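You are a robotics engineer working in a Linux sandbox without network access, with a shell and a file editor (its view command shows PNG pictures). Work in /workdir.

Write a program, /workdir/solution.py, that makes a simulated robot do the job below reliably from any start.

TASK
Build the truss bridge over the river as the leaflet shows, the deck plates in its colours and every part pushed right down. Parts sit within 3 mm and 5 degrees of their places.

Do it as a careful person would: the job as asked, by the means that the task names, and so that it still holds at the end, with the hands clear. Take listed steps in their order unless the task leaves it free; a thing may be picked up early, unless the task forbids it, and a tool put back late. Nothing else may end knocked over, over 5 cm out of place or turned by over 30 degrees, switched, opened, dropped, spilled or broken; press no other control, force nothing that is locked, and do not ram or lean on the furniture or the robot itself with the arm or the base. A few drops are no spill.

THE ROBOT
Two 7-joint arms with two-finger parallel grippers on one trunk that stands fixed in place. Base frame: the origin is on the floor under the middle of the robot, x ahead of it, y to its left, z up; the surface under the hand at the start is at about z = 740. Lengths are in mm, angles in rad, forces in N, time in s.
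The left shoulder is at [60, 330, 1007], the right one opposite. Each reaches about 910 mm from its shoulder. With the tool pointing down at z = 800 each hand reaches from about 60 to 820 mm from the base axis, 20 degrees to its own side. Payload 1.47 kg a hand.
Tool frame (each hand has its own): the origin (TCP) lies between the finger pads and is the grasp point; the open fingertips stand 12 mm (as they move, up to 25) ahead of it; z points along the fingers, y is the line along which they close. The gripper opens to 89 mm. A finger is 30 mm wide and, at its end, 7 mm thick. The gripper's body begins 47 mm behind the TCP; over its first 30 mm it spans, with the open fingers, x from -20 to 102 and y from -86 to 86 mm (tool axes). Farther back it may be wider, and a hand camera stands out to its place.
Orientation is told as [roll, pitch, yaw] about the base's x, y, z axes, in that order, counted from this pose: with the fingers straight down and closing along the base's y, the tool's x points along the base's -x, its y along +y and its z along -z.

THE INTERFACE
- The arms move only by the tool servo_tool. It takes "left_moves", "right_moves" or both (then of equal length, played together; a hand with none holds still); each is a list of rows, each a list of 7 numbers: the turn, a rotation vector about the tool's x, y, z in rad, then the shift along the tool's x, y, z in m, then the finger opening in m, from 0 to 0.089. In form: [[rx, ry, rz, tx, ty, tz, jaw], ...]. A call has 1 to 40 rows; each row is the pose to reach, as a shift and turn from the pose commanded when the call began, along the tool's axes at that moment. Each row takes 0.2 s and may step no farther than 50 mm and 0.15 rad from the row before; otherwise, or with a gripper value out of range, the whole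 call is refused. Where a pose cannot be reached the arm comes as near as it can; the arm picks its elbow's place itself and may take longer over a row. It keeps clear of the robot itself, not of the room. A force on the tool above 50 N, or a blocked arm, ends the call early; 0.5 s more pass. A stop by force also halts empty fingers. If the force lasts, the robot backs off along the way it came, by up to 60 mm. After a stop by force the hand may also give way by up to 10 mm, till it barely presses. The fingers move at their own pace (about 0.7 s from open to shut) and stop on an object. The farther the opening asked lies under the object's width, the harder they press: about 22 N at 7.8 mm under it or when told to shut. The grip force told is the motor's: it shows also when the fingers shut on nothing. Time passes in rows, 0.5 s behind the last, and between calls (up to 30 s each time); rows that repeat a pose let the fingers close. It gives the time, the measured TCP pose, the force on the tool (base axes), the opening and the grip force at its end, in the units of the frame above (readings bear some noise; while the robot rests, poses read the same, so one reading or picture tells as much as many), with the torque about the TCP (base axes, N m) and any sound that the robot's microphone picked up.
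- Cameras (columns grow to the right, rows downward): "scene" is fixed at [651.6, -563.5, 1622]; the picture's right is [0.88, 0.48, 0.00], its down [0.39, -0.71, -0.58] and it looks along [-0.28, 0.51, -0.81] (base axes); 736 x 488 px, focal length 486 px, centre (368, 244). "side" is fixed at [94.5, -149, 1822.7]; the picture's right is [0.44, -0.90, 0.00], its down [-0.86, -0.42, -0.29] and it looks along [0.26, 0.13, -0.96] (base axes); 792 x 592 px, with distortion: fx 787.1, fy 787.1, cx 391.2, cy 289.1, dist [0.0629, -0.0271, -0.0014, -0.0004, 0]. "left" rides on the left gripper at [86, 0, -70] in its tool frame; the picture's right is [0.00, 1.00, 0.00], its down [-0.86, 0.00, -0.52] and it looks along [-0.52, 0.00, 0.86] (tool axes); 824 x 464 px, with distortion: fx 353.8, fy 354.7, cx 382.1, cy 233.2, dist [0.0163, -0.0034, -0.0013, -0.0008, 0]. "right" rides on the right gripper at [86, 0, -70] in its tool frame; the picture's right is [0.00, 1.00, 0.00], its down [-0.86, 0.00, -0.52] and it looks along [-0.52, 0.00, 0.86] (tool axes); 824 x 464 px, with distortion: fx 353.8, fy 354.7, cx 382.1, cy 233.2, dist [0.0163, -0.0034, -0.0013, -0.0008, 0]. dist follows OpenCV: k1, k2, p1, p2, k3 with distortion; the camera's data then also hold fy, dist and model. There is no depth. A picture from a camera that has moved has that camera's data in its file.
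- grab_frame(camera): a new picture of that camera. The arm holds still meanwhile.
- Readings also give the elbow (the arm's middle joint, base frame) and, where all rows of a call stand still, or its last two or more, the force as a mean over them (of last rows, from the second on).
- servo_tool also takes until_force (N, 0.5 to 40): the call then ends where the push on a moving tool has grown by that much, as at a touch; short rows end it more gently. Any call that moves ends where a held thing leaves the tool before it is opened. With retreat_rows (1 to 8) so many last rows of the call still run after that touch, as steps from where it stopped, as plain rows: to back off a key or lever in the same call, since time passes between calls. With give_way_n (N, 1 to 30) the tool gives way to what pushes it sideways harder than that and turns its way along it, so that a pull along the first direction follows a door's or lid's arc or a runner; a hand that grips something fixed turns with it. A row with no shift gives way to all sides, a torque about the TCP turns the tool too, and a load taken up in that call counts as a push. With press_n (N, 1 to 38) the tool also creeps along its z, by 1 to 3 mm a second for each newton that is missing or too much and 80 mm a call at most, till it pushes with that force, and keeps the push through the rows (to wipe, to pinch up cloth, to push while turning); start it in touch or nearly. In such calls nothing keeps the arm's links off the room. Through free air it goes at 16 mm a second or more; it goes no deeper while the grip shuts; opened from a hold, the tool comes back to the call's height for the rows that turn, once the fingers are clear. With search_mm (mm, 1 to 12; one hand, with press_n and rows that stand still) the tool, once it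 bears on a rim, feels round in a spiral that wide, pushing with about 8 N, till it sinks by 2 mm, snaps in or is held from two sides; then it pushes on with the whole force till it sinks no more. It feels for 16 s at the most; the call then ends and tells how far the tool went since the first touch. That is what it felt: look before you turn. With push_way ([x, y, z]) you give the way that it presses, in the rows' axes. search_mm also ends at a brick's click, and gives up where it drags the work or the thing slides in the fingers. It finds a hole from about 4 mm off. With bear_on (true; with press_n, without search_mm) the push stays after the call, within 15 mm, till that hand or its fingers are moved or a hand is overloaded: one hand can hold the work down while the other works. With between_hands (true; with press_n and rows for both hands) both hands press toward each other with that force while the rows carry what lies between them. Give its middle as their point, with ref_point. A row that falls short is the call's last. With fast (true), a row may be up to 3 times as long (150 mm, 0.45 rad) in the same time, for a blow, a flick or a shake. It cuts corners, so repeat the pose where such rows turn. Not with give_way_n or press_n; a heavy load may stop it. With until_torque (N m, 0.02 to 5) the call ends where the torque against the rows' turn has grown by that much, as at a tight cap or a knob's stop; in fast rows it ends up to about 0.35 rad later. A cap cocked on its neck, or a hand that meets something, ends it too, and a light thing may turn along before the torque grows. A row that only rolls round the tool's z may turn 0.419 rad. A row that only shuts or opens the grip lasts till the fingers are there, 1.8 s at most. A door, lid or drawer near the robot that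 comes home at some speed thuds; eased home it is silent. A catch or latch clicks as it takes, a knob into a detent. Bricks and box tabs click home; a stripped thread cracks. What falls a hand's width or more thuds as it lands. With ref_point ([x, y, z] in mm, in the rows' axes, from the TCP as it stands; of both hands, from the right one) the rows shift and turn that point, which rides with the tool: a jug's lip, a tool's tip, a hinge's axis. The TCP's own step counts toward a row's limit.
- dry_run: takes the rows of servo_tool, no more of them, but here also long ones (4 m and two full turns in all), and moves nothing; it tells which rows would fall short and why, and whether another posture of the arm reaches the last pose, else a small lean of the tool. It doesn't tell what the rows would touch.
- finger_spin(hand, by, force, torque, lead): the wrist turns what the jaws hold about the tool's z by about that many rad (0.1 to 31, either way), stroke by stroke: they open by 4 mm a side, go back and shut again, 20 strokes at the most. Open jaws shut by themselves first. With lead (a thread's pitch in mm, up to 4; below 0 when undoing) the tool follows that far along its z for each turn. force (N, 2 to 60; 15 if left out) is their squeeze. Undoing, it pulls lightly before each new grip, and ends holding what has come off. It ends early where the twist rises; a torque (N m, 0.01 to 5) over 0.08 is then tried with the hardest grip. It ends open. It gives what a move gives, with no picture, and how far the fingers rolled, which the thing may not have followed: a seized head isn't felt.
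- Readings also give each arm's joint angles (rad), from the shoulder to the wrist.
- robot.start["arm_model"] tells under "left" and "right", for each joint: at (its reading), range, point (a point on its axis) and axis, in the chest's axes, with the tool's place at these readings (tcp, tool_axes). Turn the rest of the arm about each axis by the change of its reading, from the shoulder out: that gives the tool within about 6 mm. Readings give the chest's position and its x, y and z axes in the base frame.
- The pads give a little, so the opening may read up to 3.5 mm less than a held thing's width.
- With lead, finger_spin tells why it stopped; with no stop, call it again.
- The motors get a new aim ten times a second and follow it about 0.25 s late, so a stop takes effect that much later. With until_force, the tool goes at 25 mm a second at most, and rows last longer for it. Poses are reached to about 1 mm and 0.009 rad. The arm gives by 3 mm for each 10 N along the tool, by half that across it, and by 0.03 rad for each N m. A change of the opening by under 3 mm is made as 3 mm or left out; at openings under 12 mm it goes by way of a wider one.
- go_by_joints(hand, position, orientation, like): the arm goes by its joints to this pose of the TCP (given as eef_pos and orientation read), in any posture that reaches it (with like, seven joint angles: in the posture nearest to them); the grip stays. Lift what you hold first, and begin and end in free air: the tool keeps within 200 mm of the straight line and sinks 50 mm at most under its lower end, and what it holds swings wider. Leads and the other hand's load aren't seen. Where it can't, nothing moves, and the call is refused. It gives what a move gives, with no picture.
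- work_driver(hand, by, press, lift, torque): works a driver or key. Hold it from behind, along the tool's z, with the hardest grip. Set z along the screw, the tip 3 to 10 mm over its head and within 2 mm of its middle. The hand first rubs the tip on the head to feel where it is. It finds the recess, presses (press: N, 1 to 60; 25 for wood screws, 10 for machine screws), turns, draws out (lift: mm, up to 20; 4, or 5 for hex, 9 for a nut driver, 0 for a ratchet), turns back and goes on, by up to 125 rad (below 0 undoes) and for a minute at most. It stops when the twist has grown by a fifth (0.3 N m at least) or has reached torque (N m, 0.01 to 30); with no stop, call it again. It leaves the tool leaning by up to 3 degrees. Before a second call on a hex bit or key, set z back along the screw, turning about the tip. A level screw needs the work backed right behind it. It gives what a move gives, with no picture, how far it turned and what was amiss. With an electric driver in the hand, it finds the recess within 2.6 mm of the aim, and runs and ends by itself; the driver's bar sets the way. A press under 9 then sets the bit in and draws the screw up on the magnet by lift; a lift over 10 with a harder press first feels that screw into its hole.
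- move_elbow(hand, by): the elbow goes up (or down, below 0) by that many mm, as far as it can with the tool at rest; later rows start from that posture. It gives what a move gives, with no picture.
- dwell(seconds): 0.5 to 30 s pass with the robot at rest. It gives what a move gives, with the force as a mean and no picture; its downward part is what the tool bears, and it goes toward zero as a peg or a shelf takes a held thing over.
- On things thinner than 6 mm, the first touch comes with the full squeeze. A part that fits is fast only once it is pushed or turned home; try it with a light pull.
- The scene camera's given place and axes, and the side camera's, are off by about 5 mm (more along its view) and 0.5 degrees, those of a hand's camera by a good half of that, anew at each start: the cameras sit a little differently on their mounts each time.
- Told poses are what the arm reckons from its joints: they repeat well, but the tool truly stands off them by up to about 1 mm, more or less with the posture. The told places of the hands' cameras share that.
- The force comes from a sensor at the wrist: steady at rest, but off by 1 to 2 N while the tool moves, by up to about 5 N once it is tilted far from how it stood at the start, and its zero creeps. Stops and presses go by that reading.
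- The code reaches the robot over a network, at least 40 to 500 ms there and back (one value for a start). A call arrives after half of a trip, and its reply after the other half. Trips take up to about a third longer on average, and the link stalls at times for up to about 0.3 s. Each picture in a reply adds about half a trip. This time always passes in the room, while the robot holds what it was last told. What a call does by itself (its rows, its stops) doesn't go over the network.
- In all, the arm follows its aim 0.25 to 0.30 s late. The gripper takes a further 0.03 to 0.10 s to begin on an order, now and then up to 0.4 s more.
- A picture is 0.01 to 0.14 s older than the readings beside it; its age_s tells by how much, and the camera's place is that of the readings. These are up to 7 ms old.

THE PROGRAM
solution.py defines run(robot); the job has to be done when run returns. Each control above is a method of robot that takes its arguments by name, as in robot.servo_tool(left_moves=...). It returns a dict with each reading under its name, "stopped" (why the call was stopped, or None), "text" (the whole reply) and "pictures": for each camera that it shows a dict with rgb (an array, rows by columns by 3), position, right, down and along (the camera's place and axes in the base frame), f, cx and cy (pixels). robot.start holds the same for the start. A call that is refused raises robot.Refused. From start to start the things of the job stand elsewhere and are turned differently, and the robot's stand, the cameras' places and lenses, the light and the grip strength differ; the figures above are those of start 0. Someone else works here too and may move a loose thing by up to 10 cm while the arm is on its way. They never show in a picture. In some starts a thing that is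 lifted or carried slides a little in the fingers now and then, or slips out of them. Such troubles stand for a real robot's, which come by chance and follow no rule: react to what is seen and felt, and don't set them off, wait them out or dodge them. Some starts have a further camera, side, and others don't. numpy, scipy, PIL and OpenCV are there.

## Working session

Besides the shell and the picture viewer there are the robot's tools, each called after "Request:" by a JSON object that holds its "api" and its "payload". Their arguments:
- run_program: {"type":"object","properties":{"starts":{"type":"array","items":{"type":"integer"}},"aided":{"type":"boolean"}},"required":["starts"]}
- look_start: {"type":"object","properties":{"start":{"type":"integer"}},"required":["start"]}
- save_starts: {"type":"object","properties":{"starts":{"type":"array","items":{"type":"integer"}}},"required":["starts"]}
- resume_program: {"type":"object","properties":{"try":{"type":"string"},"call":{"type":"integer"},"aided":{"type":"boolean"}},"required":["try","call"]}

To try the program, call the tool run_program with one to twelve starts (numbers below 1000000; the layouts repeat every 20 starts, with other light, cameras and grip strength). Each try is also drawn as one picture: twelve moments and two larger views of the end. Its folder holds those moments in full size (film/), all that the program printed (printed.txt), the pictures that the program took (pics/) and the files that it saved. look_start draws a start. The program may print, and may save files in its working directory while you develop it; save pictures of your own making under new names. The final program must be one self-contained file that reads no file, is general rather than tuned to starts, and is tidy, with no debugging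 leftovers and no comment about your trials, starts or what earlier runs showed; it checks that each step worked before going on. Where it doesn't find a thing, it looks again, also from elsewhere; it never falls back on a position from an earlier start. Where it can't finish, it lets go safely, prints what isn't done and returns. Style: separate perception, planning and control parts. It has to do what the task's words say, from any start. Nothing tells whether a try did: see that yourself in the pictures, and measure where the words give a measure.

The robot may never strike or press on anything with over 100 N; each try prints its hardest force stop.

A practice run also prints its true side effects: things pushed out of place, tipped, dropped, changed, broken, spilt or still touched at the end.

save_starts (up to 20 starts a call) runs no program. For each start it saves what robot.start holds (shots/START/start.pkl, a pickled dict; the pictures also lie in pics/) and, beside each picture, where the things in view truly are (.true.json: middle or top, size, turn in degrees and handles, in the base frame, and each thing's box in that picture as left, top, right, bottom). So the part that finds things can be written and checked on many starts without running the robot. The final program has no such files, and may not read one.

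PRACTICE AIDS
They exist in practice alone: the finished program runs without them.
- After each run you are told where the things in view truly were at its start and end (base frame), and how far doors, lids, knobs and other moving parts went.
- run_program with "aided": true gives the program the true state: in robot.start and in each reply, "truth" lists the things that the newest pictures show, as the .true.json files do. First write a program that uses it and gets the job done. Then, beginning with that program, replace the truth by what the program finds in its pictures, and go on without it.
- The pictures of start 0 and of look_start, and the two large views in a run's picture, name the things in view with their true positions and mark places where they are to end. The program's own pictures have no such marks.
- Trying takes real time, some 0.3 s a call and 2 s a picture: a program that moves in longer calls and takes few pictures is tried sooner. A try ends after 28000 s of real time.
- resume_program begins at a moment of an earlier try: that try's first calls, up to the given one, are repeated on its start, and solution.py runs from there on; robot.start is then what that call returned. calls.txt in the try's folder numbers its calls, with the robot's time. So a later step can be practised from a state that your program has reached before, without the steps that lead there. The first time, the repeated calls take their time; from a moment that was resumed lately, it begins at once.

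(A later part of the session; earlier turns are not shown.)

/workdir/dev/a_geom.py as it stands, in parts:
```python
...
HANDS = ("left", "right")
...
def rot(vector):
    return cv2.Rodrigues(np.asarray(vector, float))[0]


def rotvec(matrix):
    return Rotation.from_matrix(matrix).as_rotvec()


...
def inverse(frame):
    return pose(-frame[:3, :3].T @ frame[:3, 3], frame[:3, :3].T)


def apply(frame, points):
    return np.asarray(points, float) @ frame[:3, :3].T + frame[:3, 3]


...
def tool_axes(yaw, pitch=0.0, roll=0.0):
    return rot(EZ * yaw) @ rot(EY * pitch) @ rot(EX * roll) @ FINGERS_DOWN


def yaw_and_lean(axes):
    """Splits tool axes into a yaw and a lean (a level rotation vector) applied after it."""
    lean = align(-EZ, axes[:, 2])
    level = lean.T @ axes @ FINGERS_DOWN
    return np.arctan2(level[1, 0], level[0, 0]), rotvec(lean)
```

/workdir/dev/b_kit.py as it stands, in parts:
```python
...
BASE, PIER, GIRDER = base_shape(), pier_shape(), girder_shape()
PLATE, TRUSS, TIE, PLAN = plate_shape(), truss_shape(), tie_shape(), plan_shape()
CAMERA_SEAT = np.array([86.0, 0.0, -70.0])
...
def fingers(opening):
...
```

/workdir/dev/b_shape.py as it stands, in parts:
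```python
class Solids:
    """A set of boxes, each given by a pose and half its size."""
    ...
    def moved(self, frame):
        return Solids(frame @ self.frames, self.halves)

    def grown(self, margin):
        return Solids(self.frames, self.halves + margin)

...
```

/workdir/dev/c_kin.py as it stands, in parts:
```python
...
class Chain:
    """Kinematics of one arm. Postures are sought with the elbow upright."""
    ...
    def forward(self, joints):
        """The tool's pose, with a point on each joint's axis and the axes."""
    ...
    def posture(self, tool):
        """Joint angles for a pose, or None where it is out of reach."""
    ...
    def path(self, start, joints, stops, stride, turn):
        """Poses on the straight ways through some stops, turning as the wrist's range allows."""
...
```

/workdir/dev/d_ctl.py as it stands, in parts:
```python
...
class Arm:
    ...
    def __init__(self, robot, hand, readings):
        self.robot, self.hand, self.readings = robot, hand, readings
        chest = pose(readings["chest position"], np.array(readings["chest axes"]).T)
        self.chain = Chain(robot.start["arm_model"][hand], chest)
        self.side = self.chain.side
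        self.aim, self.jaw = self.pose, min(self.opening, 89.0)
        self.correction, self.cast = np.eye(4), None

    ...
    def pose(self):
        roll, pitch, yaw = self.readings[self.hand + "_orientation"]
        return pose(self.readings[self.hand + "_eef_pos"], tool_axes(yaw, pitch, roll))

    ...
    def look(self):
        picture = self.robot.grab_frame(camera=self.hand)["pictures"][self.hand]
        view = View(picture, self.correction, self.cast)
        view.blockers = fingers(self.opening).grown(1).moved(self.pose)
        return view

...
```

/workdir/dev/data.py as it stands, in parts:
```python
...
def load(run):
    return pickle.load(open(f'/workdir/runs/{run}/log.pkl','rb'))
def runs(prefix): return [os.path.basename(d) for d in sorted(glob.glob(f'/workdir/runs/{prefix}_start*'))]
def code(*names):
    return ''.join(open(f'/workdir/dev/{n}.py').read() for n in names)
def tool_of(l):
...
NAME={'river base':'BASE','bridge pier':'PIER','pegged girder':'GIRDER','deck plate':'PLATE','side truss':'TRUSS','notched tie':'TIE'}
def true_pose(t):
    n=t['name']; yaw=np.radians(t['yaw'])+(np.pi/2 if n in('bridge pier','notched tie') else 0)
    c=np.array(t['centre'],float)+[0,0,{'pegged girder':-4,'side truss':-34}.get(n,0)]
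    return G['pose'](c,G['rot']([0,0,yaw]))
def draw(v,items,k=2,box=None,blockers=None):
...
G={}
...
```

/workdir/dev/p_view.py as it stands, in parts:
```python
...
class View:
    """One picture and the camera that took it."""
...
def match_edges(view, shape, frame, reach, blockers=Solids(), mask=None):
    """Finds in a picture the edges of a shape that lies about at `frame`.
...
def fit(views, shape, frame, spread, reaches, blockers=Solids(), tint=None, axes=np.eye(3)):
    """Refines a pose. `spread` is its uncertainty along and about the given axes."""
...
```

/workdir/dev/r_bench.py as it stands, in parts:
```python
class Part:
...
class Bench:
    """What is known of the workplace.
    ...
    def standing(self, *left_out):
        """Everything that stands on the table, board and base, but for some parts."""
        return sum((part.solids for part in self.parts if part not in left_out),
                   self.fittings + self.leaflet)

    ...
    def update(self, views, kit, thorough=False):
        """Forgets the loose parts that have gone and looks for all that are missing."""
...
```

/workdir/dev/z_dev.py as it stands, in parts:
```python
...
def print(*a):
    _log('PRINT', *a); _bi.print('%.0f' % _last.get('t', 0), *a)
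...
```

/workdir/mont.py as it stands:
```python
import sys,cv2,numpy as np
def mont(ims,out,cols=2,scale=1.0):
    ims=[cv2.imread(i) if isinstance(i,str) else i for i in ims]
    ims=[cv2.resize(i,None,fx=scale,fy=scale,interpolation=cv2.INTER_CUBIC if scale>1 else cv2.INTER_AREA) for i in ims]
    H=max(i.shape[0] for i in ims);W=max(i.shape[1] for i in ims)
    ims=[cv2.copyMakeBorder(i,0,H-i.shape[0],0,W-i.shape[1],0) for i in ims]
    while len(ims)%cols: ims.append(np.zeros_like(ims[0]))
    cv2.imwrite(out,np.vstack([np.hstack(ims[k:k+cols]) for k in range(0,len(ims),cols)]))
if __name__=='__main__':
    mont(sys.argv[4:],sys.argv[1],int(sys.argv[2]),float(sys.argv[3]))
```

```bash
cd /workdir && cat > dev/tr.py <<'E'
# offline access to traces:  from tr import *;  T=Trace('009_start101')
import sys,os,glob,pickle,numpy as np,cv2,time
sys.path.insert(0,'/workdir/dev'); sys.path.insert(0,'/workdir')
from data import code,draw,draw_solids,G,true_pose,NAME
from mont import mont
exec(code('a_geom','b_shape','b_kit','p_view','q_find','r_bench','c_kin','e_plan','d_ctl','g_build'),globals()); G.update(globals())
np.set_printoptions(precision=2,suppress=True,linewidth=190)
SHAPES={s.name:s for s in (BASE,PIER,GIRDER,PLATE,TRUSS,TIE)}
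class Trace:
    def __init__(s,run):
        s.dir=f'/workdir/runs/{run}'; s.start,s.calls,st=pickle.load(open(s.dir+'/trace.pkl','rb')); s.states={x['call']:x for x in st}
        s.files=sorted([f for f in glob.glob(s.dir+'/pics/*.png') if not os.path.basename(f).startswith('000')],key=lambda f:int(os.path.basename(f).split('_')[0]))
        s.file=dict(zip(s.states,s.files))
    def picture(s,n):
        p=dict(next(iter(s.calls[n-1][2]['pictures'].values()))); p['rgb']=cv2.imread(s.file[n])[:,:,::-1]; return p
    def truth(s,n): return s.calls[n-1][2].get('truth') or []
    def final(s,hand): return [x for x in s.states.values() if x['hand']==hand][-1]
    def view(s,n,correction=None):
        x=s.states[n]; f=s.final(x['hand']); p=s.picture(n)
        v=View(p,f['correction'] if correction is None else correction,f['cast']); v.rgb=p['rgb']; v.tool=x['tool']; v.opening=x['opening']; v.n=n
        v.blockers=fingers(x['opening']).grown(1).moved(x['tool']); return v
    def bench(s,n):
        x=s.states[n]; y=x if x['site'] is not None else list(s.states.values())[-1]; b=Bench(y['site']); b.leaflet=Solids(*y['leaflet'])
        for name,tint,f,seated in x['parts']:
            p=Part(SHAPES[name],tint,f); p.seated=seated; b.parts.append(p)
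        b.held=x['held'] and (b.parts[x['held'][0]],x['held'][1])
        if b.held: b.held[0].frame=x['tool']@inverse(b.held[1])
        return b
    def chains(s):
        S=s.start; return {h:Chain(S['arm_model'][h],pose(S['chest position'],np.array(S['chest axes']).T)) for h in HANDS}
    def show(s,n,k=1,marks=True):
        v=s.view(n); b=s.bench(n)
        im=draw(v,[(p.shape,p.frame) for p in b.parts]+[(BASE,b.site)] if marks else [],k,blockers=b.standing().grown(-0.3))
        cv2.putText(im,f'#{n}',(5,18),0,0.6,(0,255,255),2); return im
if __name__=='__main__':   # tr.py run marks cols scale n...
    T=Trace(sys.argv[1]); mont([T.show(int(n),float(sys.argv[4]),sys.argv[2]=='1') for n in sys.argv[5:]],'/workdir/v/a.png',int(sys.argv[3]))
E
python - <<'E'
import sys; sys.path.insert(0,'/workdir/dev')
from tr import *
T=Trace('009_start101'); print(list(T.states)[:20]); print(T.files[:5])
p=T.picture(23); print({k:v for k,v in p.items() if k!='rgb'},p['rgb'].shape)
p=T.picture(8); print({k:v for k,v in p.items() if k!='rgb'},p['rgb'].shape)
mont([T.show(n,1) for n in (23,25,27,29)],'v/a.png',2)
E
```

```text
[3, 4, 8, 10, 12, 14, 17, 19, 23, 25, 27, 29, 32, 34, 37, 41, 45, 50, 53, 57]
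['/workdir/runs/009_start101/pics/003_left.png', '/workdir/runs/009_start101/pics/004_right.png', '/workdir/runs/009_start101/pics/009_left.png', '/workdir/runs/009_start101/pics/012_left.png', '/workdir/runs/009_start101/pics/014_left.png']
{'position': array([279.6,   6.8, 969. ]), 'right': array([-0.06,  1.  , -0.  ]), 'down': array([0.86, 0.05, 0.52]), 'along': array([ 0.51,  0.03, -0.86]), 'f': 353.8, 'cx': 382.1, 'cy': 233.2, 'fy': 354.7, 'dist': array([ 0.02, -0.  , -0.  , -0.  ,  0.  ]), 'model': 'radial', 'age_s': 0.049} (464, 824, 3)
{'position': array([278.5,  15.4, 968.9]), 'right': array([ 0.02,  1.  , -0.  ]), 'down': array([ 0.86, -0.01,  0.52]), 'along': array([ 0.52, -0.01, -0.86]), 'f': 353.8, 'cx': 382.1, 'cy': 233.2, 'fy': 354.7, 'dist': array([ 0.02, -0.  , -0.  , -0.  ,  0.  ]), 'model': 'radial', 'age_s': 0.024} (464, 824, 3)
```

View /workdir/v/a.png

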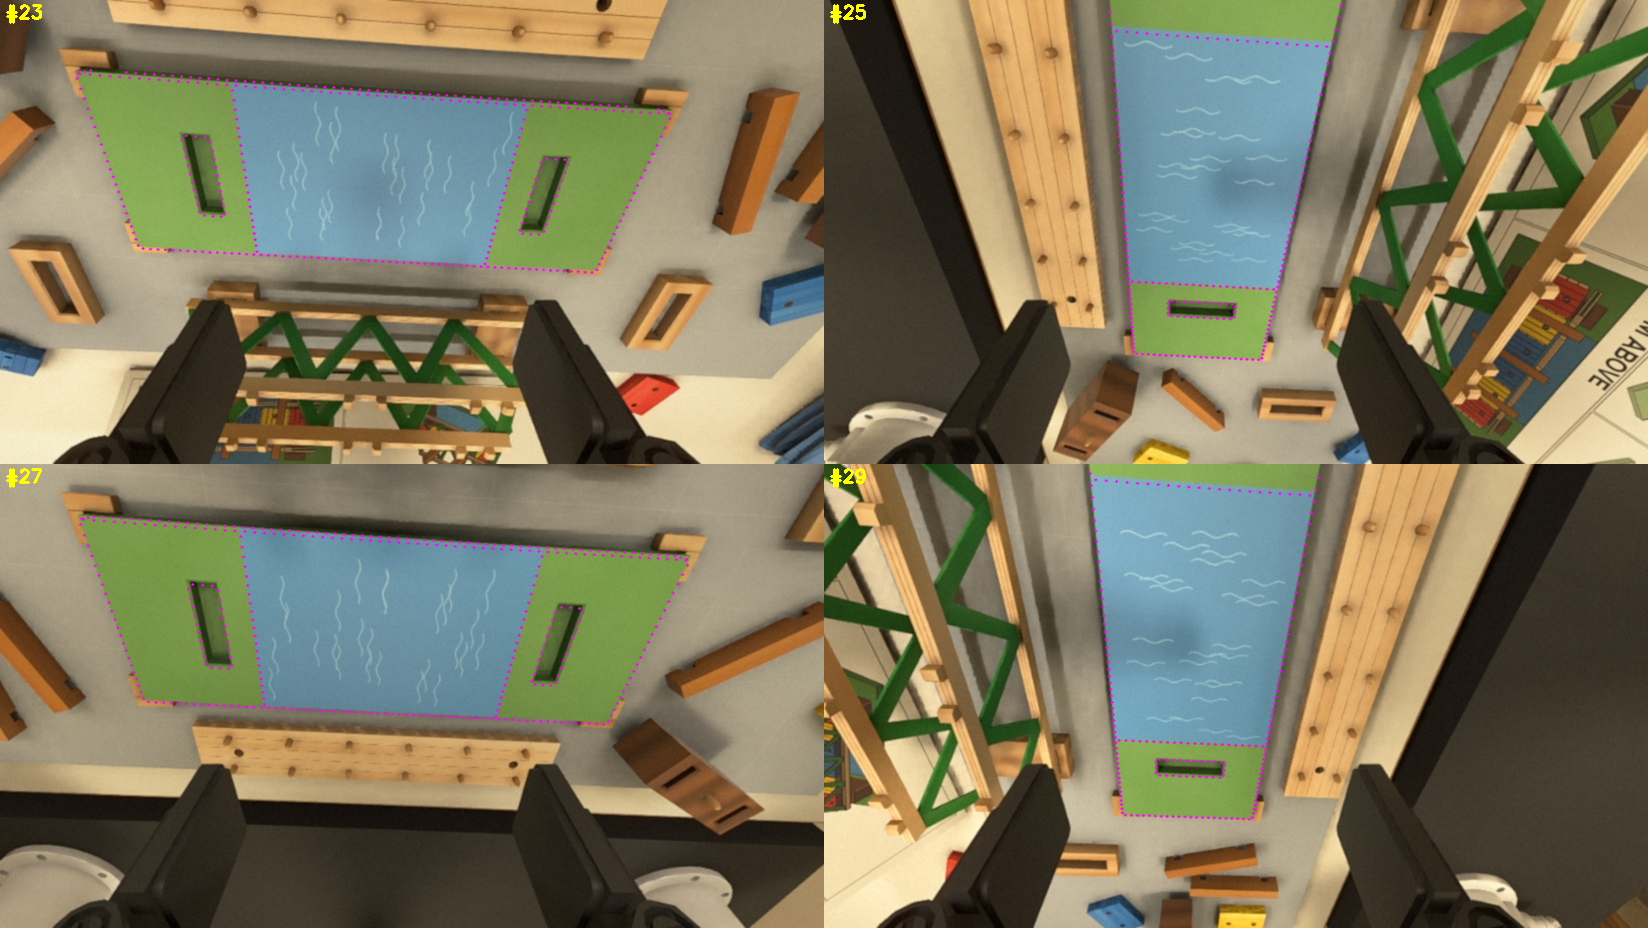

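```bash
cd /workdir && head -16 runs/009_start101/calls.txt && cat > v/c1.py <<'E'
import sys; sys.path.insert(0,'/workdir/dev')
from tr import *
for run in sys.argv[1:]:
  T=Trace(run)
  print([(i+1,c[0]) for i,c in enumerate(T.calls[:14])])
  ns=list(T.states)
  for hand in HANDS:
    N=[n for n in ns if T.states[n]['hand']==hand][1:5]
    B=true_pose([t for t in T.truth(N[0]) if t['name']=='river base'][0])
    print(run,hand,B[:3,3],T.final(hand)['correction'][:3,3],np.degrees(rotvec(T.final(hand)['correction'][:3,:3])))
    for n in N:
        v=T.view(n)
        f=fit([v],BASE,B,[5,5,5,.03,.03,.03],(6,4,2,2,2))
        p,m,o,c=match_edges(v,BASE,f,2)
        C=inverse(v.told)@B@inverse(f)@v.frame
        seat=inverse(v.tool)@v.told
        print('  ',n,'base seen off',(f-B)[:3,3],np.degrees(rotvec(f[:3,:3]@B[:3,:3].T)),'corr',C[:3,3],np.degrees(rotvec(C[:3,:3])),'rms %.2f'%np.sqrt(np.average(np.minimum(o*o,1),weights=c)),'seat',seat[:3,3],'age',T.picture(n)['age_s'],np.round(T.calls[n-2][2][hand+'_joint angles'],2))
E
python v/c1.py 009_start101 009_start112
```

```text
1 1.5 s go_by_joints
2 3.8 s go_by_joints
3 4.0 s grab_frame
4 4.2 s grab_frame
5 7.8 s go_by_joints
6 9.4 s go_by_joints
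7 10.7 s servo_tool
8 10.8 s grab_frame
9 14.0 s servo_tool
10 14.1 s grab_frame
11 17.3 s servo_tool
12 17.4 s grab_frame
13 20.5 s servo_tool
14 20.7 s grab_frame
15 22.2 s servo_tool
16 28.9 s go_by_joints
[(1, 'go_by_joints'), (2, 'go_by_joints'), (3, 'grab_frame'), (4, 'grab_frame'), (5, 'go_by_joints'), (6, 'go_by_joints'), (7, 'servo_tool'), (8, 'grab_frame'), (9, 'servo_tool'), (10, 'grab_frame'), (11, 'servo_tool'), (12, 'grab_frame'), (13, 'servo_tool'), (14, 'grab_frame')]
009_start101 left [370.  10. 758.] [-3.26  0.84  1.26] [-0.11 -0.26 -0.04]
   8 base seen off [ 1.05 -0.64 -2.26] [-0.01  2.56 -0.02] corr [-2.86 -9.15 -2.4 ] [-2.66 -0.21 -0.01] rms 0.54 seat [ 87.18  -0.51 -69.27] age 0.024 [ 0.75 -0.02  0.05  2.26  0.    0.89 -2.36]
   10 base seen off [-1.01 -0.95 -0.68] [ 0.16 -0.03 -0.02] corr [-4.4   2.63  1.29] [ 0.05 -0.22 -0.05] rms 0.38 seat [ 86.81   0.82 -69.66] age 0.053 [ 0.72 -0.02  0.08  2.27  0.    0.89 -0.79]
   12 base seen off [-0.69 -0.7  -0.28] [ 0.08  0.15 -0.02] corr [-4.27  1.    0.78] [ 0.05 -0.18 -0.02] rms 0.41 seat [ 85.61   0.41 -69.8 ] age 0.026 [ 0.68 -0.02  0.12  2.26  0.01  0.89  0.78]
   14 base seen off [-0.98 -0.28 -0.75] [-0.12  0.19 -0.03] corr [-3.01  1.45  0.56] [ 0.02 -0.09  0.03] rms 0.39 seat [ 85.6   -0.64 -69.6 ] age 0.035 [ 0.65 -0.02  0.15  2.26  0.    0.89  2.35]
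009_start101 right [370.  10. 758.] [ 0.84 -4.3   0.61] [-0.74 -0.02 -0.06]
   23 base seen off [-0.02 -0.78 -1.75] [0.04 2.42 0.05] corr [  2.38 -12.98  -1.82] [-3.16 -0.2  -0.11] rms 0.51 seat [ 86.43  -1.45 -69.6 ] age 0.049 [ 0.76  0.05  0.08  2.19 -0.01  0.91 -2.35]
   25 base seen off [-0.52  1.19 -0.48] [-0.43  0.38  0.06] corr [-0.11 -1.42  1.08] [-0.34  0.3   0.21] rms 0.38 seat [ 85.06  -0.13 -69.54] age 0.052 [ 0.77  0.05  0.07  2.18 -0.    0.91 -0.78]
   27 base seen off [-0.41 -0.84 -0.82] [ 0.11 -1.66  0.05] corr [  0.07 -10.76  -1.3 ] [-2.41 -0.04 -0.01] rms 0.53 seat [ 86.59   1.18 -69.81] age 0.035 [0.79 0.05 0.06 2.18 0.   0.91 0.79]
   29 base seen off [-0.55 -2.63 -0.38] [0.57 0.06 0.06] corr [0.33 0.35 2.  ] [-0.17 -0.07 -0.01] rms 0.37 seat [ 87.68  -0.34 -69.7 ] age 0.041 [0.81 0.05 0.04 2.18 0.   0.91 2.36]
[(1, 'go_by_joints'), (2, 'go_by_joints'), (3, 'grab_frame'), (4, 'grab_frame'), (5, 'go_by_joints'), (6, 'go_by_joints'), (7, 'servo_tool'), (8, 'grab_frame'), (9, 'servo_tool'), (10, 'grab_frame'), (11, 'servo_tool'), (12, 'grab_frame'), (13, 'servo_tool'), (14, 'grab_frame')]
009_start112 left [420.  10. 758.] [ 1.63 -2.36  0.36] [ 0.1   0.06 -0.06]
   8 base seen off [ 1.38 -0.22 -1.56] [-0.01  2.41  0.11] corr [  2.56 -12.25  -2.89] [-2.3  -0.11 -0.03] rms 0.53 seat [ 87.35   0.49 -69.5 ] age 0.036 [ 0.45  0.13  0.28  2.1  -0.04  0.92 -2.32]
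   10 base seen off [-0.89 -0.07 -0.5 ] [ 0.06 -0.48  0.14] corr [-0.83 -1.96 -0.03] [0.13 0.4  0.31] rms 0.35 seat [ 86.37   1.15 -69.6 ] age 0.028 [ 0.53  0.13  0.2   2.1  -0.03  0.92 -0.77]
   12 base seen off [-0.76 -0.17 -0.56] [0.02 0.02 0.13] corr [ 1.63 -2.66 -0.51] [0.11 0.01 0.06] rms 0.38 seat [ 85.04   0.73 -69.7 ] age 0.023 [ 0.61  0.12  0.12  2.1  -0.02  0.92  0.8 ]
   14 base seen off [-0.81  0.28 -0.4 ] [0.02 0.06 0.11] corr [ 2.37 -1.94  0.18] [0.08 0.05 0.06] rms 0.41 seat [ 85.98  -0.88 -69.78] age 0.044 [ 0.68  0.12  0.04  2.1  -0.01  0.92  2.36]
009_start112 right [420.  10. 758.] [-2.98 -2.89  1.43] [-0.59  0.06  0.14]
   23 base seen off [-1.4  -0.98 -1.14] [ 0.12  1.85 -0.06] corr [-1.82 -8.35  0.11] [-2.44  0.04  0.06] rms 0.51 seat [ 87.04  -1.39 -69.53] age 0.017 [ 0.58  0.17  0.18  2.04 -0.03  0.94 -2.34]
   25 base seen off [-1.31  1.2  -0.26] [-0.5 -0.1 -0.1] corr [-1.33  0.17  2.12] [-0.09  0.01  0.  ] rms 0.37 seat [ 84.74  -0.8  -69.44] age 0.035 [ 0.67  0.16  0.08  2.05 -0.01  0.93 -0.78]
   27 base seen off [-1.58 -0.66 -1.08] [-0.16 -2.13 -0.04] corr [ -3.44 -12.13  -1.24] [-2.72  0.    0.06] rms 0.51 seat [ 85.65   1.5  -69.83] age 0.017 [ 0.76  0.16 -0.01  2.05  0.    0.93  0.78]
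   29 base seen off [-1.36 -2.78 -0.52] [ 0.55 -0.68 -0.04] corr [-6.7   2.    2.89] [-0.01  0.64  0.46] rms 0.34 seat [ 87.73   0.71 -69.34] age 0.045 [ 0.85  0.16 -0.1   2.05  0.03  0.93  2.34]
```

```bash
cd /workdir && cat > v/c2.py <<'E'
import sys; sys.path.insert(0,'/workdir/dev')
from tr import *
for run in sys.argv[1:]:
  T=Trace(run)
  for hand in HANDS:
    N=[n for n in T.states if T.states[n]['hand']==hand][:22]
    for n in N:
        x=T.states[n]; p=T.calls[n-1][2]['pictures'][hand]; t=x['tool']
        R=np.array([p[k] for k in('right','down','along')]).T
        R0=np.array([[0,1,0],[-0.856,0,-0.517],[-0.517,0,0.856]]).T
        print(hand[0],n,'tool',t[:3,3].round(),'yaw %.1f'%yaw_and_lean(t[:3,:3])[0],'world off',p['position']-apply(t,CAMERA_SEAT),'rot',np.degrees(rotvec(R@(t[:3,:3]@R0).T)))
E
python v/c2.py 009_start101; python - <<'E'
import json
print(open('/workdir/start0/pics/000_left.json').read())
E
```

```text
l 3 tool [ 400.  250. 1060.] yaw 0.2 world off [-1.23 -0.7  -0.2 ] rot [0.   0.14 0.13]
l 8 tool [366.  14. 900.] yaw -0.0 world off [-1.19 -0.49 -0.73] rot [0.07 0.16 0.12]
l 10 tool [366.  14. 900.] yaw 1.6 world off [-0.84 -0.79 -0.34] rot [0.04 0.18 0.03]
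l 12 tool [366.  14. 900.] yaw 3.1 world off [-0.4  -0.41 -0.2 ] rot [-0.04  0.14  0.1 ]
l 14 tool [366.  14. 900.] yaw -1.6 world off [-0.65 -0.38 -0.4 ] rot [-0.05  0.13  0.05]
l 17 tool [ 478.  302. 1021.] yaw 0.4 world off [-0.85 -0.99 -0.19] rot [0.01 0.16 0.16]
l 19 tool [ 435.  424. 1042.] yaw 1.6 world off [-0.73 -0.71 -0.04] rot [0.05 0.12 0.13]
l 57 tool [372. 344. 886.] yaw 1.6 world off [-0.93 -0.77 -0.2 ] rot [0.   0.17 0.08]
l 61 tool [373. 345. 805.] yaw 1.6 world off [-0.72 -1.01 -0.27] rot [0.07 0.16 0.07]
l 64 tool [370. 113. 840.] yaw 0.0 world off [-1.2 -0.3 -0.2] rot [0.03 0.2  0.07]
l 68 tool [370. 115. 810.] yaw -0.0 world off [-1.24 -0.89 -0.57] rot [0.04 0.08 0.07]
l 71 tool [370. 114. 886.] yaw -0.0 world off [-1.2  -0.36 -0.2 ] rot [-0.04  0.16  0.04]
l 73 tool [267.  10. 855.] yaw 1.6 world off [-0.39 -1.1  -0.3 ] rot [0.04 0.17 0.02]
l 77 tool [268.   9. 775.] yaw 1.6 world off [-0.72 -1.2  -0.2 ] rot [0.03 0.16 0.07]
l 83 tool [268.   9. 855.] yaw -1.6 world off [-0.55 -0.39 -0.16] rot [0.07 0.21 0.08]
l 87 tool [273.  29. 938.] yaw 1.4 world off [-0.78 -1.06 -0.23] rot [0.01 0.17 0.15]
l 89 tool [288.   5. 938.] yaw -0.2 world off [-0.95 -0.6  -0.13] rot [-0.03  0.13  0.11]
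l 92 tool [248.  13. 938.] yaw 2.9 world off [-0.31 -0.95 -0.08] rot [0.06 0.22 0.1 ]
l 95 tool [266.  60. 856.] yaw 1.6 world off [-1.   -0.51 -0.26] rot [-0.02  0.14  0.08]
l 99 tool [267.  61. 775.] yaw 1.6 world off [-0.7  -0.91  0.04] rot [-0.05  0.19  0.1 ]
l 103 tool [368.  28. 859.] yaw -1.6 world off [-0.61 -0.45 -0.27] rot [-0.05  0.17  0.11]
l 107 tool [370.  29. 830.] yaw -1.6 world off [-0.71 -0.51 -0.4 ] rot [-0.    0.21  0.1 ]
r 4 tool [ 400. -250. 1060.] yaw -0.2 world off [-0.22 -1.2  -0.19] rot [-0.04  0.11  0.1 ]
r 23 tool [366.  13. 899.] yaw 0.1 world off [-0.34 -1.47 -0.4 ] rot [0.01 0.1  0.15]
r 25 tool [366.  13. 900.] yaw -1.5 world off [-0.08 -0.95 -0.45] rot [0.04 0.15 0.25]
r 27 tool [365.  14. 900.] yaw -3.1 world off [ 0.66 -1.15 -0.2 ] rot [-0.07  0.14  0.2 ]
r 29 tool [365.  15. 900.] yaw 1.6 world off [ 0.43 -1.66 -0.3 ] rot [-0.02  0.24  0.18]
r 32 tool [ 478. -274. 1021.] yaw -0.4 world off [-0.15 -1.   -0.4 ] rot [-0.02  0.17  0.09]
r 34 tool [ 436. -396. 1042.] yaw -1.6 world off [-0.15 -1.09 -0.34] rot [-0.03  0.13  0.21]
r 37 tool [ 282. -211.  884.] yaw -2.1 world off [ 0.6  -1.04 -0.17] rot [0.04 0.23 0.11]
r 41 tool [ 283. -209.  805.] yaw -2.1 world off [ 0.27 -1.02 -0.1 ] rot [0.04 0.16 0.13]
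r 45 tool [368. -95. 839.] yaw -3.1 world off [ 0.28 -1.21 -0.74] rot [-0.03  0.21  0.1 ]
r 50 tool [369. -94. 810.] yaw -3.1 world off [ 0.51 -1.37 -0.26] rot [0.05 0.09 0.03]
r 53 tool [369. -94. 887.] yaw -3.1 world off [ 0.65 -1.16 -0.33] rot [-0.01  0.18  0.15]
r 130 tool [ 587. -304.  848.] yaw 0.9 world off [ 0.03 -1.7  -0.19] rot [-0.02  0.18  0.07]
r 134 tool [ 563. -307.  771.] yaw 0.9 world off [ 0.11 -1.5  -0.5 ] rot [0.03 0.19 0.07]
r 138 tool [371. -14. 869.] yaw -1.6 world off [ 0.38 -1.06 -0.27] rot [-0.03  0.17  0.04]
r 143 tool [369.  -9. 838.] yaw -1.6 world off [ 0.28 -0.71 -0.14] rot [-0.07  0.22  0.04]
r 145 tool [370. -14. 864.] yaw -1.6 world off [ 0.35 -1.07 -0.27] rot [-0.02  0.21  0.07]
r 149 tool [369. -10. 838.] yaw -1.6 world off [ 0.63 -1.28 -0.16] rot [-0.    0.13  0.05]
r 152 tool [369. -11. 913.] yaw -1.6 world off [ 0.46 -0.81 -0.14] rot [-0.04  0.13  0.15]
r 176 tool [ 336. -333.  855.] yaw -2.1 world off [ 0.26 -1.31 -0.07] rot [0.03 0.11 0.16]
r 179 tool [ 338. -334.  854.] yaw 1.0 world off [-0.05 -1.38 -0.1 ] rot [-0.02  0.19  0.09]
r 183 tool [ 336. -336.  855.] yaw -2.1 world off [ 0.37 -1.45 -0.26] rot [0.03 0.15 0.08]
{"position": [352.2, 143.7, 1101.9], "right": [-0.0017, 1.0, 0.0009], "down": [0.8573, 0.001, 0.5149], "along": [0.5149, 0.0017, -0.8573], "f": 353.8, "cx": 382.1, "cy": 233.2, "fy": 354.7, "dist": [0.0163, -0.0034, -0.0013, -0.0008, 0], "model": "radial", "age_s": 0.042}
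```

```bash
cd /workdir && grep -E "#15[23] " runs/009_start101/out.txt | cut -c1-250; grep -E "#(88|89|90) " runs/009_start112/out.txt | cut -c1-250; cat > v/c3.py <<'E'
import sys; sys.path.insert(0,'/workdir/dev')
from tr import *
T=Trace(sys.argv[1]); ch=T.chains()
for n in range(int(sys.argv[2]),int(sys.argv[3])):
    name,k,r=T.calls[n-1]
    if name=='grab_frame' or isinstance(r,str): continue
    h=k.get('hand') or ('left' if 'left_moves' in k else 'right')
    ro,pi,ya=r[h+'_orientation']; tool=pose(r[h+'_eef_pos'],tool_axes(ya,pi,ro)); q=ch[h].posture(tool)
    print(n,name,h[0],len(k.get(h+'_moves',[])),'t %.1f'%r['t'],np.array(r[h+'_eef_pos']),np.array(r[h+'_orientation']),np.array(r[h+'_joint angles']),'ideal',q,'elbow',np.array(r[h+'_elbow']).round(),None if q is None else ch[h].forward(q)[1][3].round())
print(ch['left'].limits.T)
E
python v/c3.py 009_start101 146 158; python v/c3.py 009_start112 83 93
```

```text
 293.2 #152   follow True 0.76 blue plate at [369.1 -11.8 820.1] tilt 0.3 | err [0.1 1.2 0.1] truetilt 0
 293.2 #152   seats True [[-0.4, 1.7, 0.9], [-0.4, 1.8, 0.8]]
 293.2 #152    seated blue plate at [369.1 -12.1 819.6] tilt 0.0 | err [ 0.1  0.9 -0.4] truetilt 0
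 293.2 #152 Move left yellow plate at [303.5 344.6 755.4] tilt 0.0 | err [-1.5 -0.4 -0.6] truetilt 0 pick [303.5 344.6 774.8] [-0.0, 0.0, -1.0] jaw 68 the yellow plate at (-66, 0) on the base
 297.4 #153    TXT right joints allow a turn about the tool's z of: [6.283, -2.618]
 297.4 #153 PRINT The right hand did not get where it was to go.
 297.4 #153 Move left yellow plate at [303.5 344.6 755.4] tilt 0.0 | err [-1.5 -0.4 -0.6] truetilt 0 pick [303.5 344.6 774.8] [-0.0, 0.0, -1.0] jaw 68 the yellow plate at (-66, 0) on the base
 223.9 #88    TXT left joints allow a turn about the tool's z of: [6.109, -0.524]
 225.6 #89    TXT left hand out of reach, approached as far as the arm can: row 1
 225.6 #89    elbow [-0.21, 0.22, 0.98, 2.12, -0.25, 0.92, 2.48] [0.35, 0.14, 0.4, 2.12, -0.08, 0.9, 2.36]
 231.0 #90    TXT left joints allow a turn about the tool's z of: [2.618, -4.712]
 231.0 #90 PRINT The left hand did not get where it was to go.
146 servo_tool r 3 t 284.9 [368.8 -10.9 851.9] [ 0.   -0.01 -1.58] [ 0.44  0.09  0.36  2.3  -0.05  0.76 -0.72] ideal [ 0.8   0.08 -0.    2.3  -0.01  0.76 -0.75] elbow [ 120. -281. 1294.] [ 113. -275. 1295.]
147 servo_tool r 11 t 287.9 [369.1  -9.7 837.8] [ 0.   -0.   -1.58] [ 0.45  0.12  0.36  2.31 -0.07  0.72 -0.7 ] ideal [ 0.8   0.11 -0.    2.31 -0.01  0.72 -0.75] elbow [ 129. -277. 1292.] [ 119. -268. 1292.]
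148 servo_tool r 3 t 289.1 [369.1  -9.7 837.7] [ 0.   -0.   -1.58] [ 0.45  0.12  0.36  2.31 -0.07  0.72 -0.7 ] ideal [ 0.8   0.12 -0.    2.31 -0.01  0.72 -0.75] elbow [ 129. -277. 1292.] [ 120. -268. 1292.]
150 servo_tool r 3 t 291.4 [369.1  -9.7 837.8] [ 0.   -0.   -1.58] [ 0.45  0.12  0.36  2.31 -0.07  0.72 -0.7 ] ideal [ 0.8   0.12 -0.    2.31 -0.01  0.72 -0.75] elbow [ 129. -277. 1292.] [ 119. -268. 1292.]
151 servo_tool r 6 t 293.2 [368.9 -10.9 913.3] [ 0.   -0.   -1.58] [ 0.43 -0.02  0.37  2.23  0.    0.94 -0.76] ideal [ 0.8  -0.02 -0.    2.23 -0.01  0.94 -0.75] elbow [  91. -295. 1301.] [  92. -297. 1301.]
153 servo_tool r 15 t 297.4 [ 339.2 -416.   996.1] [-0.    0.01 -1.57] [ 0.07 -0.67 -0.3   2.52 -0.19  1.29 -1.68] ideal [-0.3  -0.64 -0.    2.52  0.01  1.27 -1.87] elbow [ -82. -356. 1267.] [ -67. -290. 1273.]
154 move_elbow l 0 t 299.2 [339.2 423.9 998.7] [0.01 0.   1.57] [-0.18 -0.63 -0.12  2.5  -0.07  1.27 -1.83] ideal [-0.32 -0.63  0.    2.5  -0.    1.27 -1.9 ] elbow [ -70.  312. 1274.] [ -63.  289. 1275.]
155 servo_tool l 7 t 301.3 [302.3 344.5 854. ] [ 0.01 -0.    1.57] [-0.09 -0.67  0.03  2.96  0.02  0.85 -1.65] ideal [-0.06 -0.66  0.    2.96 -0.    0.85 -1.63] elbow [ -79.  316. 1270.] [ -79.  322. 1270.]
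157 servo_tool l 1 t 302.5 [303.5 344.9 824.9] [ 0.01 -0.    1.57] [-0.08 -0.56  0.03  3.    0.02  0.71 -1.65] ideal [-0.06 -0.56  0.    2.99 -0.    0.71 -1.63] elbow [ -50.  319. 1283.] [ -50.  323. 1283.]
[[-3.05 -2.02 -3.05 -0.05 -3.05 -1.66 -3.05]
 [ 3.05  2.06  3.05  3.16  3.05  3.11  3.05]]
83 servo_tool l 4 t 212.3 [317.8  10.1 806.1] [0.01 0.01 1.57] [ 0.12  0.13  0.76  2.46 -0.14  0.59 -0.58] ideal [ 0.89  0.09  0.    2.46  0.01  0.59 -0.69] elbow [ 130.  285. 1293.] [ 110.  269. 1294.]
84 move_elbow l 0 t 213.6 [317.7  10.1 805.9] [0.01 0.01 1.57] [ 0.12  0.13  0.76  2.46 -0.14  0.59 -0.58] ideal [ 0.89  0.09  0.    2.46  0.01  0.59 -0.69] elbow [ 130.  285. 1293.] [ 110.  269. 1294.]
85 servo_tool l 26 t 219.8 [384.8   8.8 859.1] [ 0.    0.01 -1.83] [-0.26  0.23  1.07  2.24 -0.28  0.82  2.3 ] ideal [ 0.78  0.11 -0.    2.24 -0.01  0.8   2.1 ] elbow [ 159.  309. 1287.] [ 120.  271. 1292.]
86 servo_tool l 3 t 221.3 [416.8   8.8 859.6] [ 0.01  0.01 -1.58] [-0.17  0.3   0.95  2.14 -0.34  0.85  2.54] ideal [ 0.74  0.18 -0.    2.15 -0.01  0.82  2.31] elbow [ 181.  308. 1278.] [ 136.  261. 1286.]
88 servo_tool l 4 t 223.9 [416.6   8.7 889.6] [ 0.01  0.01 -1.58] [-0.21  0.23  0.98  2.12 -0.25  0.92  2.48] ideal [ 0.74  0.13 -0.    2.12 -0.01  0.9   2.31] elbow [ 161.  306. 1286.] [ 126.  270. 1291.]
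89 move_elbow l 0 t 225.6 [416.5   8.7 889.6] [ 0.01  0.01 -1.58] [ 0.35  0.14  0.4   2.12 -0.08  0.9   2.36] ideal [ 0.74  0.13 -0.    2.12 -0.01  0.9   2.31] elbow [ 136.  281. 1291.] [ 126.  270. 1291.]
90 servo_tool l 22 t 231.0 [601.9 429.8 799.1] [-0.01  0.01  2.36] [-0.33  0.48  0.16  1.91 -0.1   0.74 -0.9 ] ideal [-0.18  0.48  0.    1.91  0.01  0.74 -0.97] elbow [ 235.  382. 1242.] [ 239.  363. 1243.]
91 servo_tool l 4 t 232.8 [599.5 430.6 823.4] [0.01 0.01 2.36] [-0.34  0.44  0.17  1.9  -0.08  0.81 -0.92] ideal [-0.19  0.44  0.    1.9   0.02  0.81 -0.98] elbow [ 225.  380. 1250.] [ 228.  362. 1250.]
92 servo_tool l 6 t 234.9 [601.  429.  798.2] [-0.    0.01  2.36] [-0.33  0.49  0.16  1.91 -0.1   0.74 -0.9 ] ideal [-0.18  0.48  0.    1.91  0.01  0.74 -0.97] elbow [ 236.  381. 1242.] [ 239.  363. 1242.]
[[-3.05 -2.02 -3.05 -0.05 -3.05 -1.66 -3.05]
 [ 3.05  2.06  3.05  3.16  3.05  3.11  3.05]]
```

```bash
cd /workdir && cat > v/c4.py <<'E'
import sys; sys.path.insert(0,'/workdir/dev')
from tr import *
T=Trace(sys.argv[1]); cmd={}
def P(r,h): ro,pi,ya=r[h+'_orientation']; return pose(r[h+'_eef_pos'],tool_axes(ya,pi,ro))
for n,(name,k,r) in enumerate(T.calls[:int(sys.argv[2])],1):
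    if name=='grab_frame' or isinstance(r,str): continue
    h=k.get('hand') or ('left' if 'left_moves' in k else 'right')
    if name=='go_by_joints':
        ro,pi,ya=k['orientation']; want=pose(k['position'],tool_axes(ya,pi,ro)); print(n,h[0],'swing err',(P(r,h)-want)[:3,3]); cmd[h]=P(r,h); continue
    if name!='servo_tool': continue
    rows=np.array(k[h+'_moves']); last=rows[-1]; before=cmd[h]
    cmd[h]=cmd[h]@pose(last[3:6]*1000,rot(last[:3]))
    step=(rows[-1]-(rows[-2] if len(rows)>1 else 0))
    if r['stopped'] or 'press_n' in k: print(n,h[0],'  stop',(r['stopped'] or 'press')[:200] if n<50 else ''); cmd[h]=pose(P(r,h)[:3,3],cmd[h][:3,:3]); continue
    print(n,h[0],len(rows),'last step',(before[:3,:3]@step[3:6]*1000).round(),'%.2f'%np.linalg.norm(step[:3]),'err',(P(r,h)-cmd[h])[:3,3],np.degrees(rotvec(P(r,h)[:3,:3]@cmd[h][:3,:3].T)))
E
python v/c4.py 009_start101 160
```

```text
1 l swing err [-0.2  0.   0. ]
2 r swing err [ 0.2  0.1 -0.3]
5 r swing err [-0.2  -0.41 -0.3 ]
6 l swing err [-0.23 -0.02 -0.16]
7 l 3 last step [  0.   0. -27.] 0.00 err [ 0.27 -0.22  0.44] [-0.23 -0.11 -0.27]
9 l 12 last step [0. 0. 0.] 0.13 err [0.57 0.18 0.34] [-0.23 -0.17  0.03]
11 l 12 last step [0. 0. 0.] 0.13 err [0.67 0.08 0.44] [-0.29  0.    0.04]
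13 l 12 last step [0. 0. 0.] 0.13 err [0.37 0.08 0.44] [ 0.   -0.   -0.17]
15 l 4 last step [ 0.  0. 27.] 0.00 err [-0.33  0.48 -0.46] [ 0.   -0.   -0.28]
16 l swing err [ 0.17  0.08 -0.36]
18 l swing err [-0.13 -0.22 -0.06]
20 l swing err [ 0.2   0.09 -0.3 ]
21 r swing err [-0.53  0.48 -0.16]
22 r 3 last step [  0.  -0. -27.] 0.00 err [ 0.27 -0.82  0.04] [-0.11 -0.01 -0.02]
24 r 12 last step [0. 0. 0.] 0.13 err [ 0.57 -1.42  0.34] [-0.25  0.27 -0.03]
26 r 12 last step [-0.  0. -0.] 0.13 err [ 0.05 -0.94  0.58] [-0.08  0.4  -0.1 ]
28 r 12 last step [0. 0. 0.] 0.13 err [ 0.45 -0.74  0.58] [-0.02  0.29 -0.12]
30 r 4 last step [ 0. -0. 27.] 0.00 err [ 0.05 -0.54  0.38] [-0.02  0.29  0.11]
31 r swing err [0.17 0.38 0.04]
33 r swing err [ 0.37 -0.02  0.04]
35 r swing err [-0.6   0.19  0.1 ]
36 r 10 last step [0. 0. 0.] 0.00 err [ 0.57 -0.78 -0.93] [-0.36 -0.05 -0.04]
38 r 1 last step [  1.   2. -29.] 0.00 err [ 0.49 -1.36 -0.96] [-0.37  0.16  0.03]
39 r 10 last step [-0. -0. -5.] 0.00 err [ 0.39 -1.26 -1.66] [-0.33 -0.    0.03]
40 r 3 last step [0. 0. 0.] 0.00 err [ 0.49 -1.26 -0.96] [-0.43  0.06  0.03]
42 r 4 last step [-0. -0.  7.] 0.00 err [ 0.59 -0.36 -0.86] [-0.36 -0.05  0.14]
44 r 14 last step [ -0.   0. -20.] 0.00 err [ 0.74 -0.86 -1.17] [-0.06 -0.06  0.08]
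46 r 3 last step [-0.  0. -5.] 0.00 err [ 0.47 -1.29 -2.32] [-0.25  0.33 -0.01]
47 r   stop stopped in row 6 (right hand): the force on the tool changed by as much as was asked; the commanded pose now lies on the row's line, as far along as the tool got
48 r   stop stopped in row 3 (right hand): it sank and bears again, or is held from two sides; the commanded pose is now the measured one
49 r   stop press
51 r 3 last step [0. 0. 0.] 0.00 err [-0.1  0.   0. ] [ 0.04  0.27 -0.01]
52 r 6 last step [-0.  0. 13.] 0.00 err [ 0.32 -0.21 -3.3 ] [ 0.15  0.16 -0.01]
55 r 15 last step [0. 0. 0.] 0.00 err [ 1.02 -0.19 -3.6 ] [ 0.06  0.17 -0.13]
56 l 6 last step [0. 0. 0.] 0.00 err [-0.32 -1.04  0.77] [-0.   -0.    0.22]
58 l 2 last step [  0.   0. -15.] 0.00 err [-0.06 -0.36  0.34] [-0.   -0.    0.16]
59 l 10 last step [ 0.  0. -5.] 0.00 err [-0.16 -0.46  0.44] [-0.12  0.11  0.16]
60 l 3 last step [0. 0. 0.] 0.00 err [ 0.04 -0.46  0.64] [-0.11 -0.01  0.16]
62 l 4 last step [ 0. -0.  8.] 0.00 err [-0.76 -0.46  0.34] [-0.11 -0.01  0.16]
63 l 19 last step [  0.  -0. -20.] 0.00 err [ 0.24 -0.82  0.69] [-0.1  -0.02  0.15]
65 l 3 last step [ 0.  1. -5.] 0.00 err [0.37 0.23 0.55] [-0.12  0.04 -0.09]
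66 l   stop 
67 l   stop 
69 l 3 last step [0. 0. 0.] 0.00 err [-0.1  0.2  0.1] [-0.07 -0.07 -0.1 ]
70 l 6 last step [ 0. -0. 13.] 0.00 err [-0.08 -0.   -3.79] [-0.01 -0.13  0.02]
72 l 13 last step [0. 0. 0.] 0.00 err [-0.31  0.13 -4.01] [-0.    0.11  0.29]
74 l 2 last step [  1.  -0. -15.] 0.00 err [-0.07 -0.3  -4.5 ] [0.11 0.23 0.23]
75 l 10 last step [ 0.  0. -5.] 0.00 err [-0.67 -0.3  -3.6 ] [-0.    0.11  0.23]
76 l 3 last step [0. 0. 0.] 0.00 err [-0.57 -0.4  -4.  ] [-0.    0.11  0.23]
78 l 3 last step [0. 0. 0.] 0.00 err [-0.57 -0.4  -4.  ] [-0.    0.11  0.11]
79 l 4 last step [-0. -0. 12.] 0.00 err [-0.67 -0.3  -4.  ] [-0.    0.11  0.11]
81 l 23 last step [-0. -0.  0.] 0.14 err [-0.07  0.1  -4.04] [-0.09  0.32  0.1 ]
82 l 3 last step [0. 0. 0.] 0.00 err [ 0.03 -0.3  -4.  ] [0.17 0.   0.15]
85 l 22 last step [0. 1. 3.] 0.14 err [-0.27 -0.46 -3.4 ] [-0.23 -0.06 -0.13]
86 l 4 last step [0. 0. 0.] 0.00 err [ 0.52  0.1  -3.69] [-0.23 -0.   -0.07]
88 l 13 last step [0. 0. 0.] 0.00 err [-0.38 -0.09 -3.89] [-0.05  0.25  0.06]
90 l 22 last step [-2.  0.  0.] 0.15 err [-0.35 -0.09 -3.89] [-0.03 -0.01  0.02]
91 l 3 last step [0. 0. 0.] 0.00 err [ 0.23 -0.31 -3.89] [-0.37  0.02  0.09]
94 l 12 last step [0. 0. 0.] 0.00 err [-0.36 -0.7  -3.61] [-0.17  0.17  0.14]
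96 l 2 last step [  0.  -0. -15.] 0.00 err [-0.53 -0.06 -4.21] [-0.17  0.17  0.25]
97 l 10 last step [-0.  0. -5.] 0.00 err [-0.23  0.14 -4.01] [-0.17  0.17  0.19]
98 l 3 last step [0. 0. 0.] 0.00 err [-0.33  0.04 -3.81] [-0.17  0.17  0.19]
100 l 4 last step [-0. -0.  8.] 0.00 err [-0.13  0.24 -3.61] [-0.29  0.17  0.25]
101 l 24 last step [ 4. -1.  0.] 0.14 err [-0.37 -0.06 -4.34] [-0.23 -0.04  0.1 ]
102 l 3 last step [0. 0. 0.] 0.00 err [ 0.16  0.17 -3.7 ] [ 0.01  0.11 -0.01]
104 l 3 last step [ 0.  1. -5.] 0.01 err [-0.23  0.03 -4.42] [-0.08  0.08  0.42]
105 l   stop 
106 l   stop 
108 l 3 last step [0. 0. 0.] 0.00 err [-0.1  0.1  0. ] [-0.19 -0.04  0.19]
109 l 6 last step [-0. -0. 13.] 0.00 err [-0.43  0.63 -5.6 ] [-0.19 -0.04  0.19]
111 l 12 last step [0. 0. 0.] 0.00 err [-1.38  0.7  -6.24] [ 0.04  0.16 -0.04]
113 l 2 last step [ -0.   0. -15.] 0.00 err [-1.55  0.39 -5.74] [0.14 0.21 0.12]
114 l 10 last step [-0.  0. -5.] 0.00 err [-1.75  0.39 -5.64] [0.04 0.16 0.12]
115 l 3 last step [0. 0. 0.] 0.00 err [-1.35  0.89 -5.44] [0.04 0.16 0.12]
117 l 4 last step [0. 0. 8.] 0.00 err [-2.05  0.89 -5.74] [0.1  0.06 0.12]
118 l 23 last step [0. 0. 0.] 0.00 err [-0.95  0.64 -5.5 ] [-0.06 -0.2   0.08]
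120 l 4 last step [ 0.  0. -4.] 0.00 err [-1.21  0.36 -6.05] [ 0.04 -0.05 -0.26]
121 l   stop 
122 l   stop 
124 l 3 last step [0. 0. 0.] 0.00 err [0.  0.2 0.1] [ 0.09  0.29 -0.32]
125 l 6 last step [-0.  0. 13.] 0.00 err [ 0.07  0.86 -4.59] [-0.13 -0.05 -0.04]
127 l 16 last step [0. 0. 0.] 0.00 err [-0.63  0.48 -5.59] [-0.    0.17  0.41]
128 r 23 last step [ 9.  4. -5.] 0.14 err [ 1.09 -0.33 -4.41] [ 0.06  0.13 -0.12]
129 r 8 last step [ 0. -0. -6.] 0.00 err [ 0.24 -0.17 -4.32] [0.06 0.28 0.09]
131 r 2 last step [ -5.  -2. -14.] 0.01 err [ 0.11 -0.28 -4.62] [ 0.11  0.24 -0.12]
132 r 10 last step [-1.  0. -5.] 0.00 err [-0.11 -0.05 -4.19] [ 0.15  0.21 -0.12]
133 r 3 last step [0. 0. 0.] 0.00 err [-0.01 -0.25 -4.29] [ 0.08  0.12 -0.1 ]
135 r 4 last step [-0.  0.  7.] 0.00 err [ 0.29  0.25 -3.79] [ 0.08  0.12 -0.1 ]
136 r 27 last step [-2. 10.  0.] 0.13 err [ 0.51  0.26 -2.8 ] [ 0.14  0.3  -0.16]
137 r 8 last step [0. 0. 0.] 0.00 err [ 1.36  0.55 -3.14] [ 0.1   0.31 -0.13]
139 r 4 last step [ 0.  1. -4.] 0.00 err [ 1.32  0.09 -3.39] [ 0.46  0.22 -0.16]
140 r   stop 
141 r   stop 
142 r   stop 
144 r 7 last step [ 0. -1.  4.] 0.00 err [-0.25 -0.62 -4.44] [ 0.5   0.08 -0.08]
146 r 3 last step [-0.  1. -4.] 0.01 err [-0.65 -0.14 -4.86] [ 0.55  0.36 -0.04]
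147 r   stop 
148 r   stop 
150 r 3 last step [0. 0. 0.] 0.00 err [0.  0.  0.1] [ 0.66  0.42 -0.04]
151 r 6 last step [-0.  0. 13.] 0.00 err [ 0.62 -2.37 -4.39] [ 0.66  0.42 -0.04]
153 r 15 last step [0. 0. 0.] 0.00 err [-0.18 -2.95 -8.29] [ 0.46  0.11 -0.13]
155 l 7 last step [0. 0. 0.] 0.00 err [-1.13  0.79 -5.37] [ 0.17  0.4  -0.12]
157 l 1 last step [  2.  -0. -29.] 0.00 err [-1.61  1.48 -5.24] [ 0.12  0.52 -0.02]
158 l 10 last step [-0. -0. -5.] 0.00 err [-1.41  1.08 -5.34] [ 0.12  0.4  -0.02]
159 l 3 last step [0. 0. 0.] 0.00 err [-1.61  1.08 -5.44] [ 0.12  0.4  -0.02]
```

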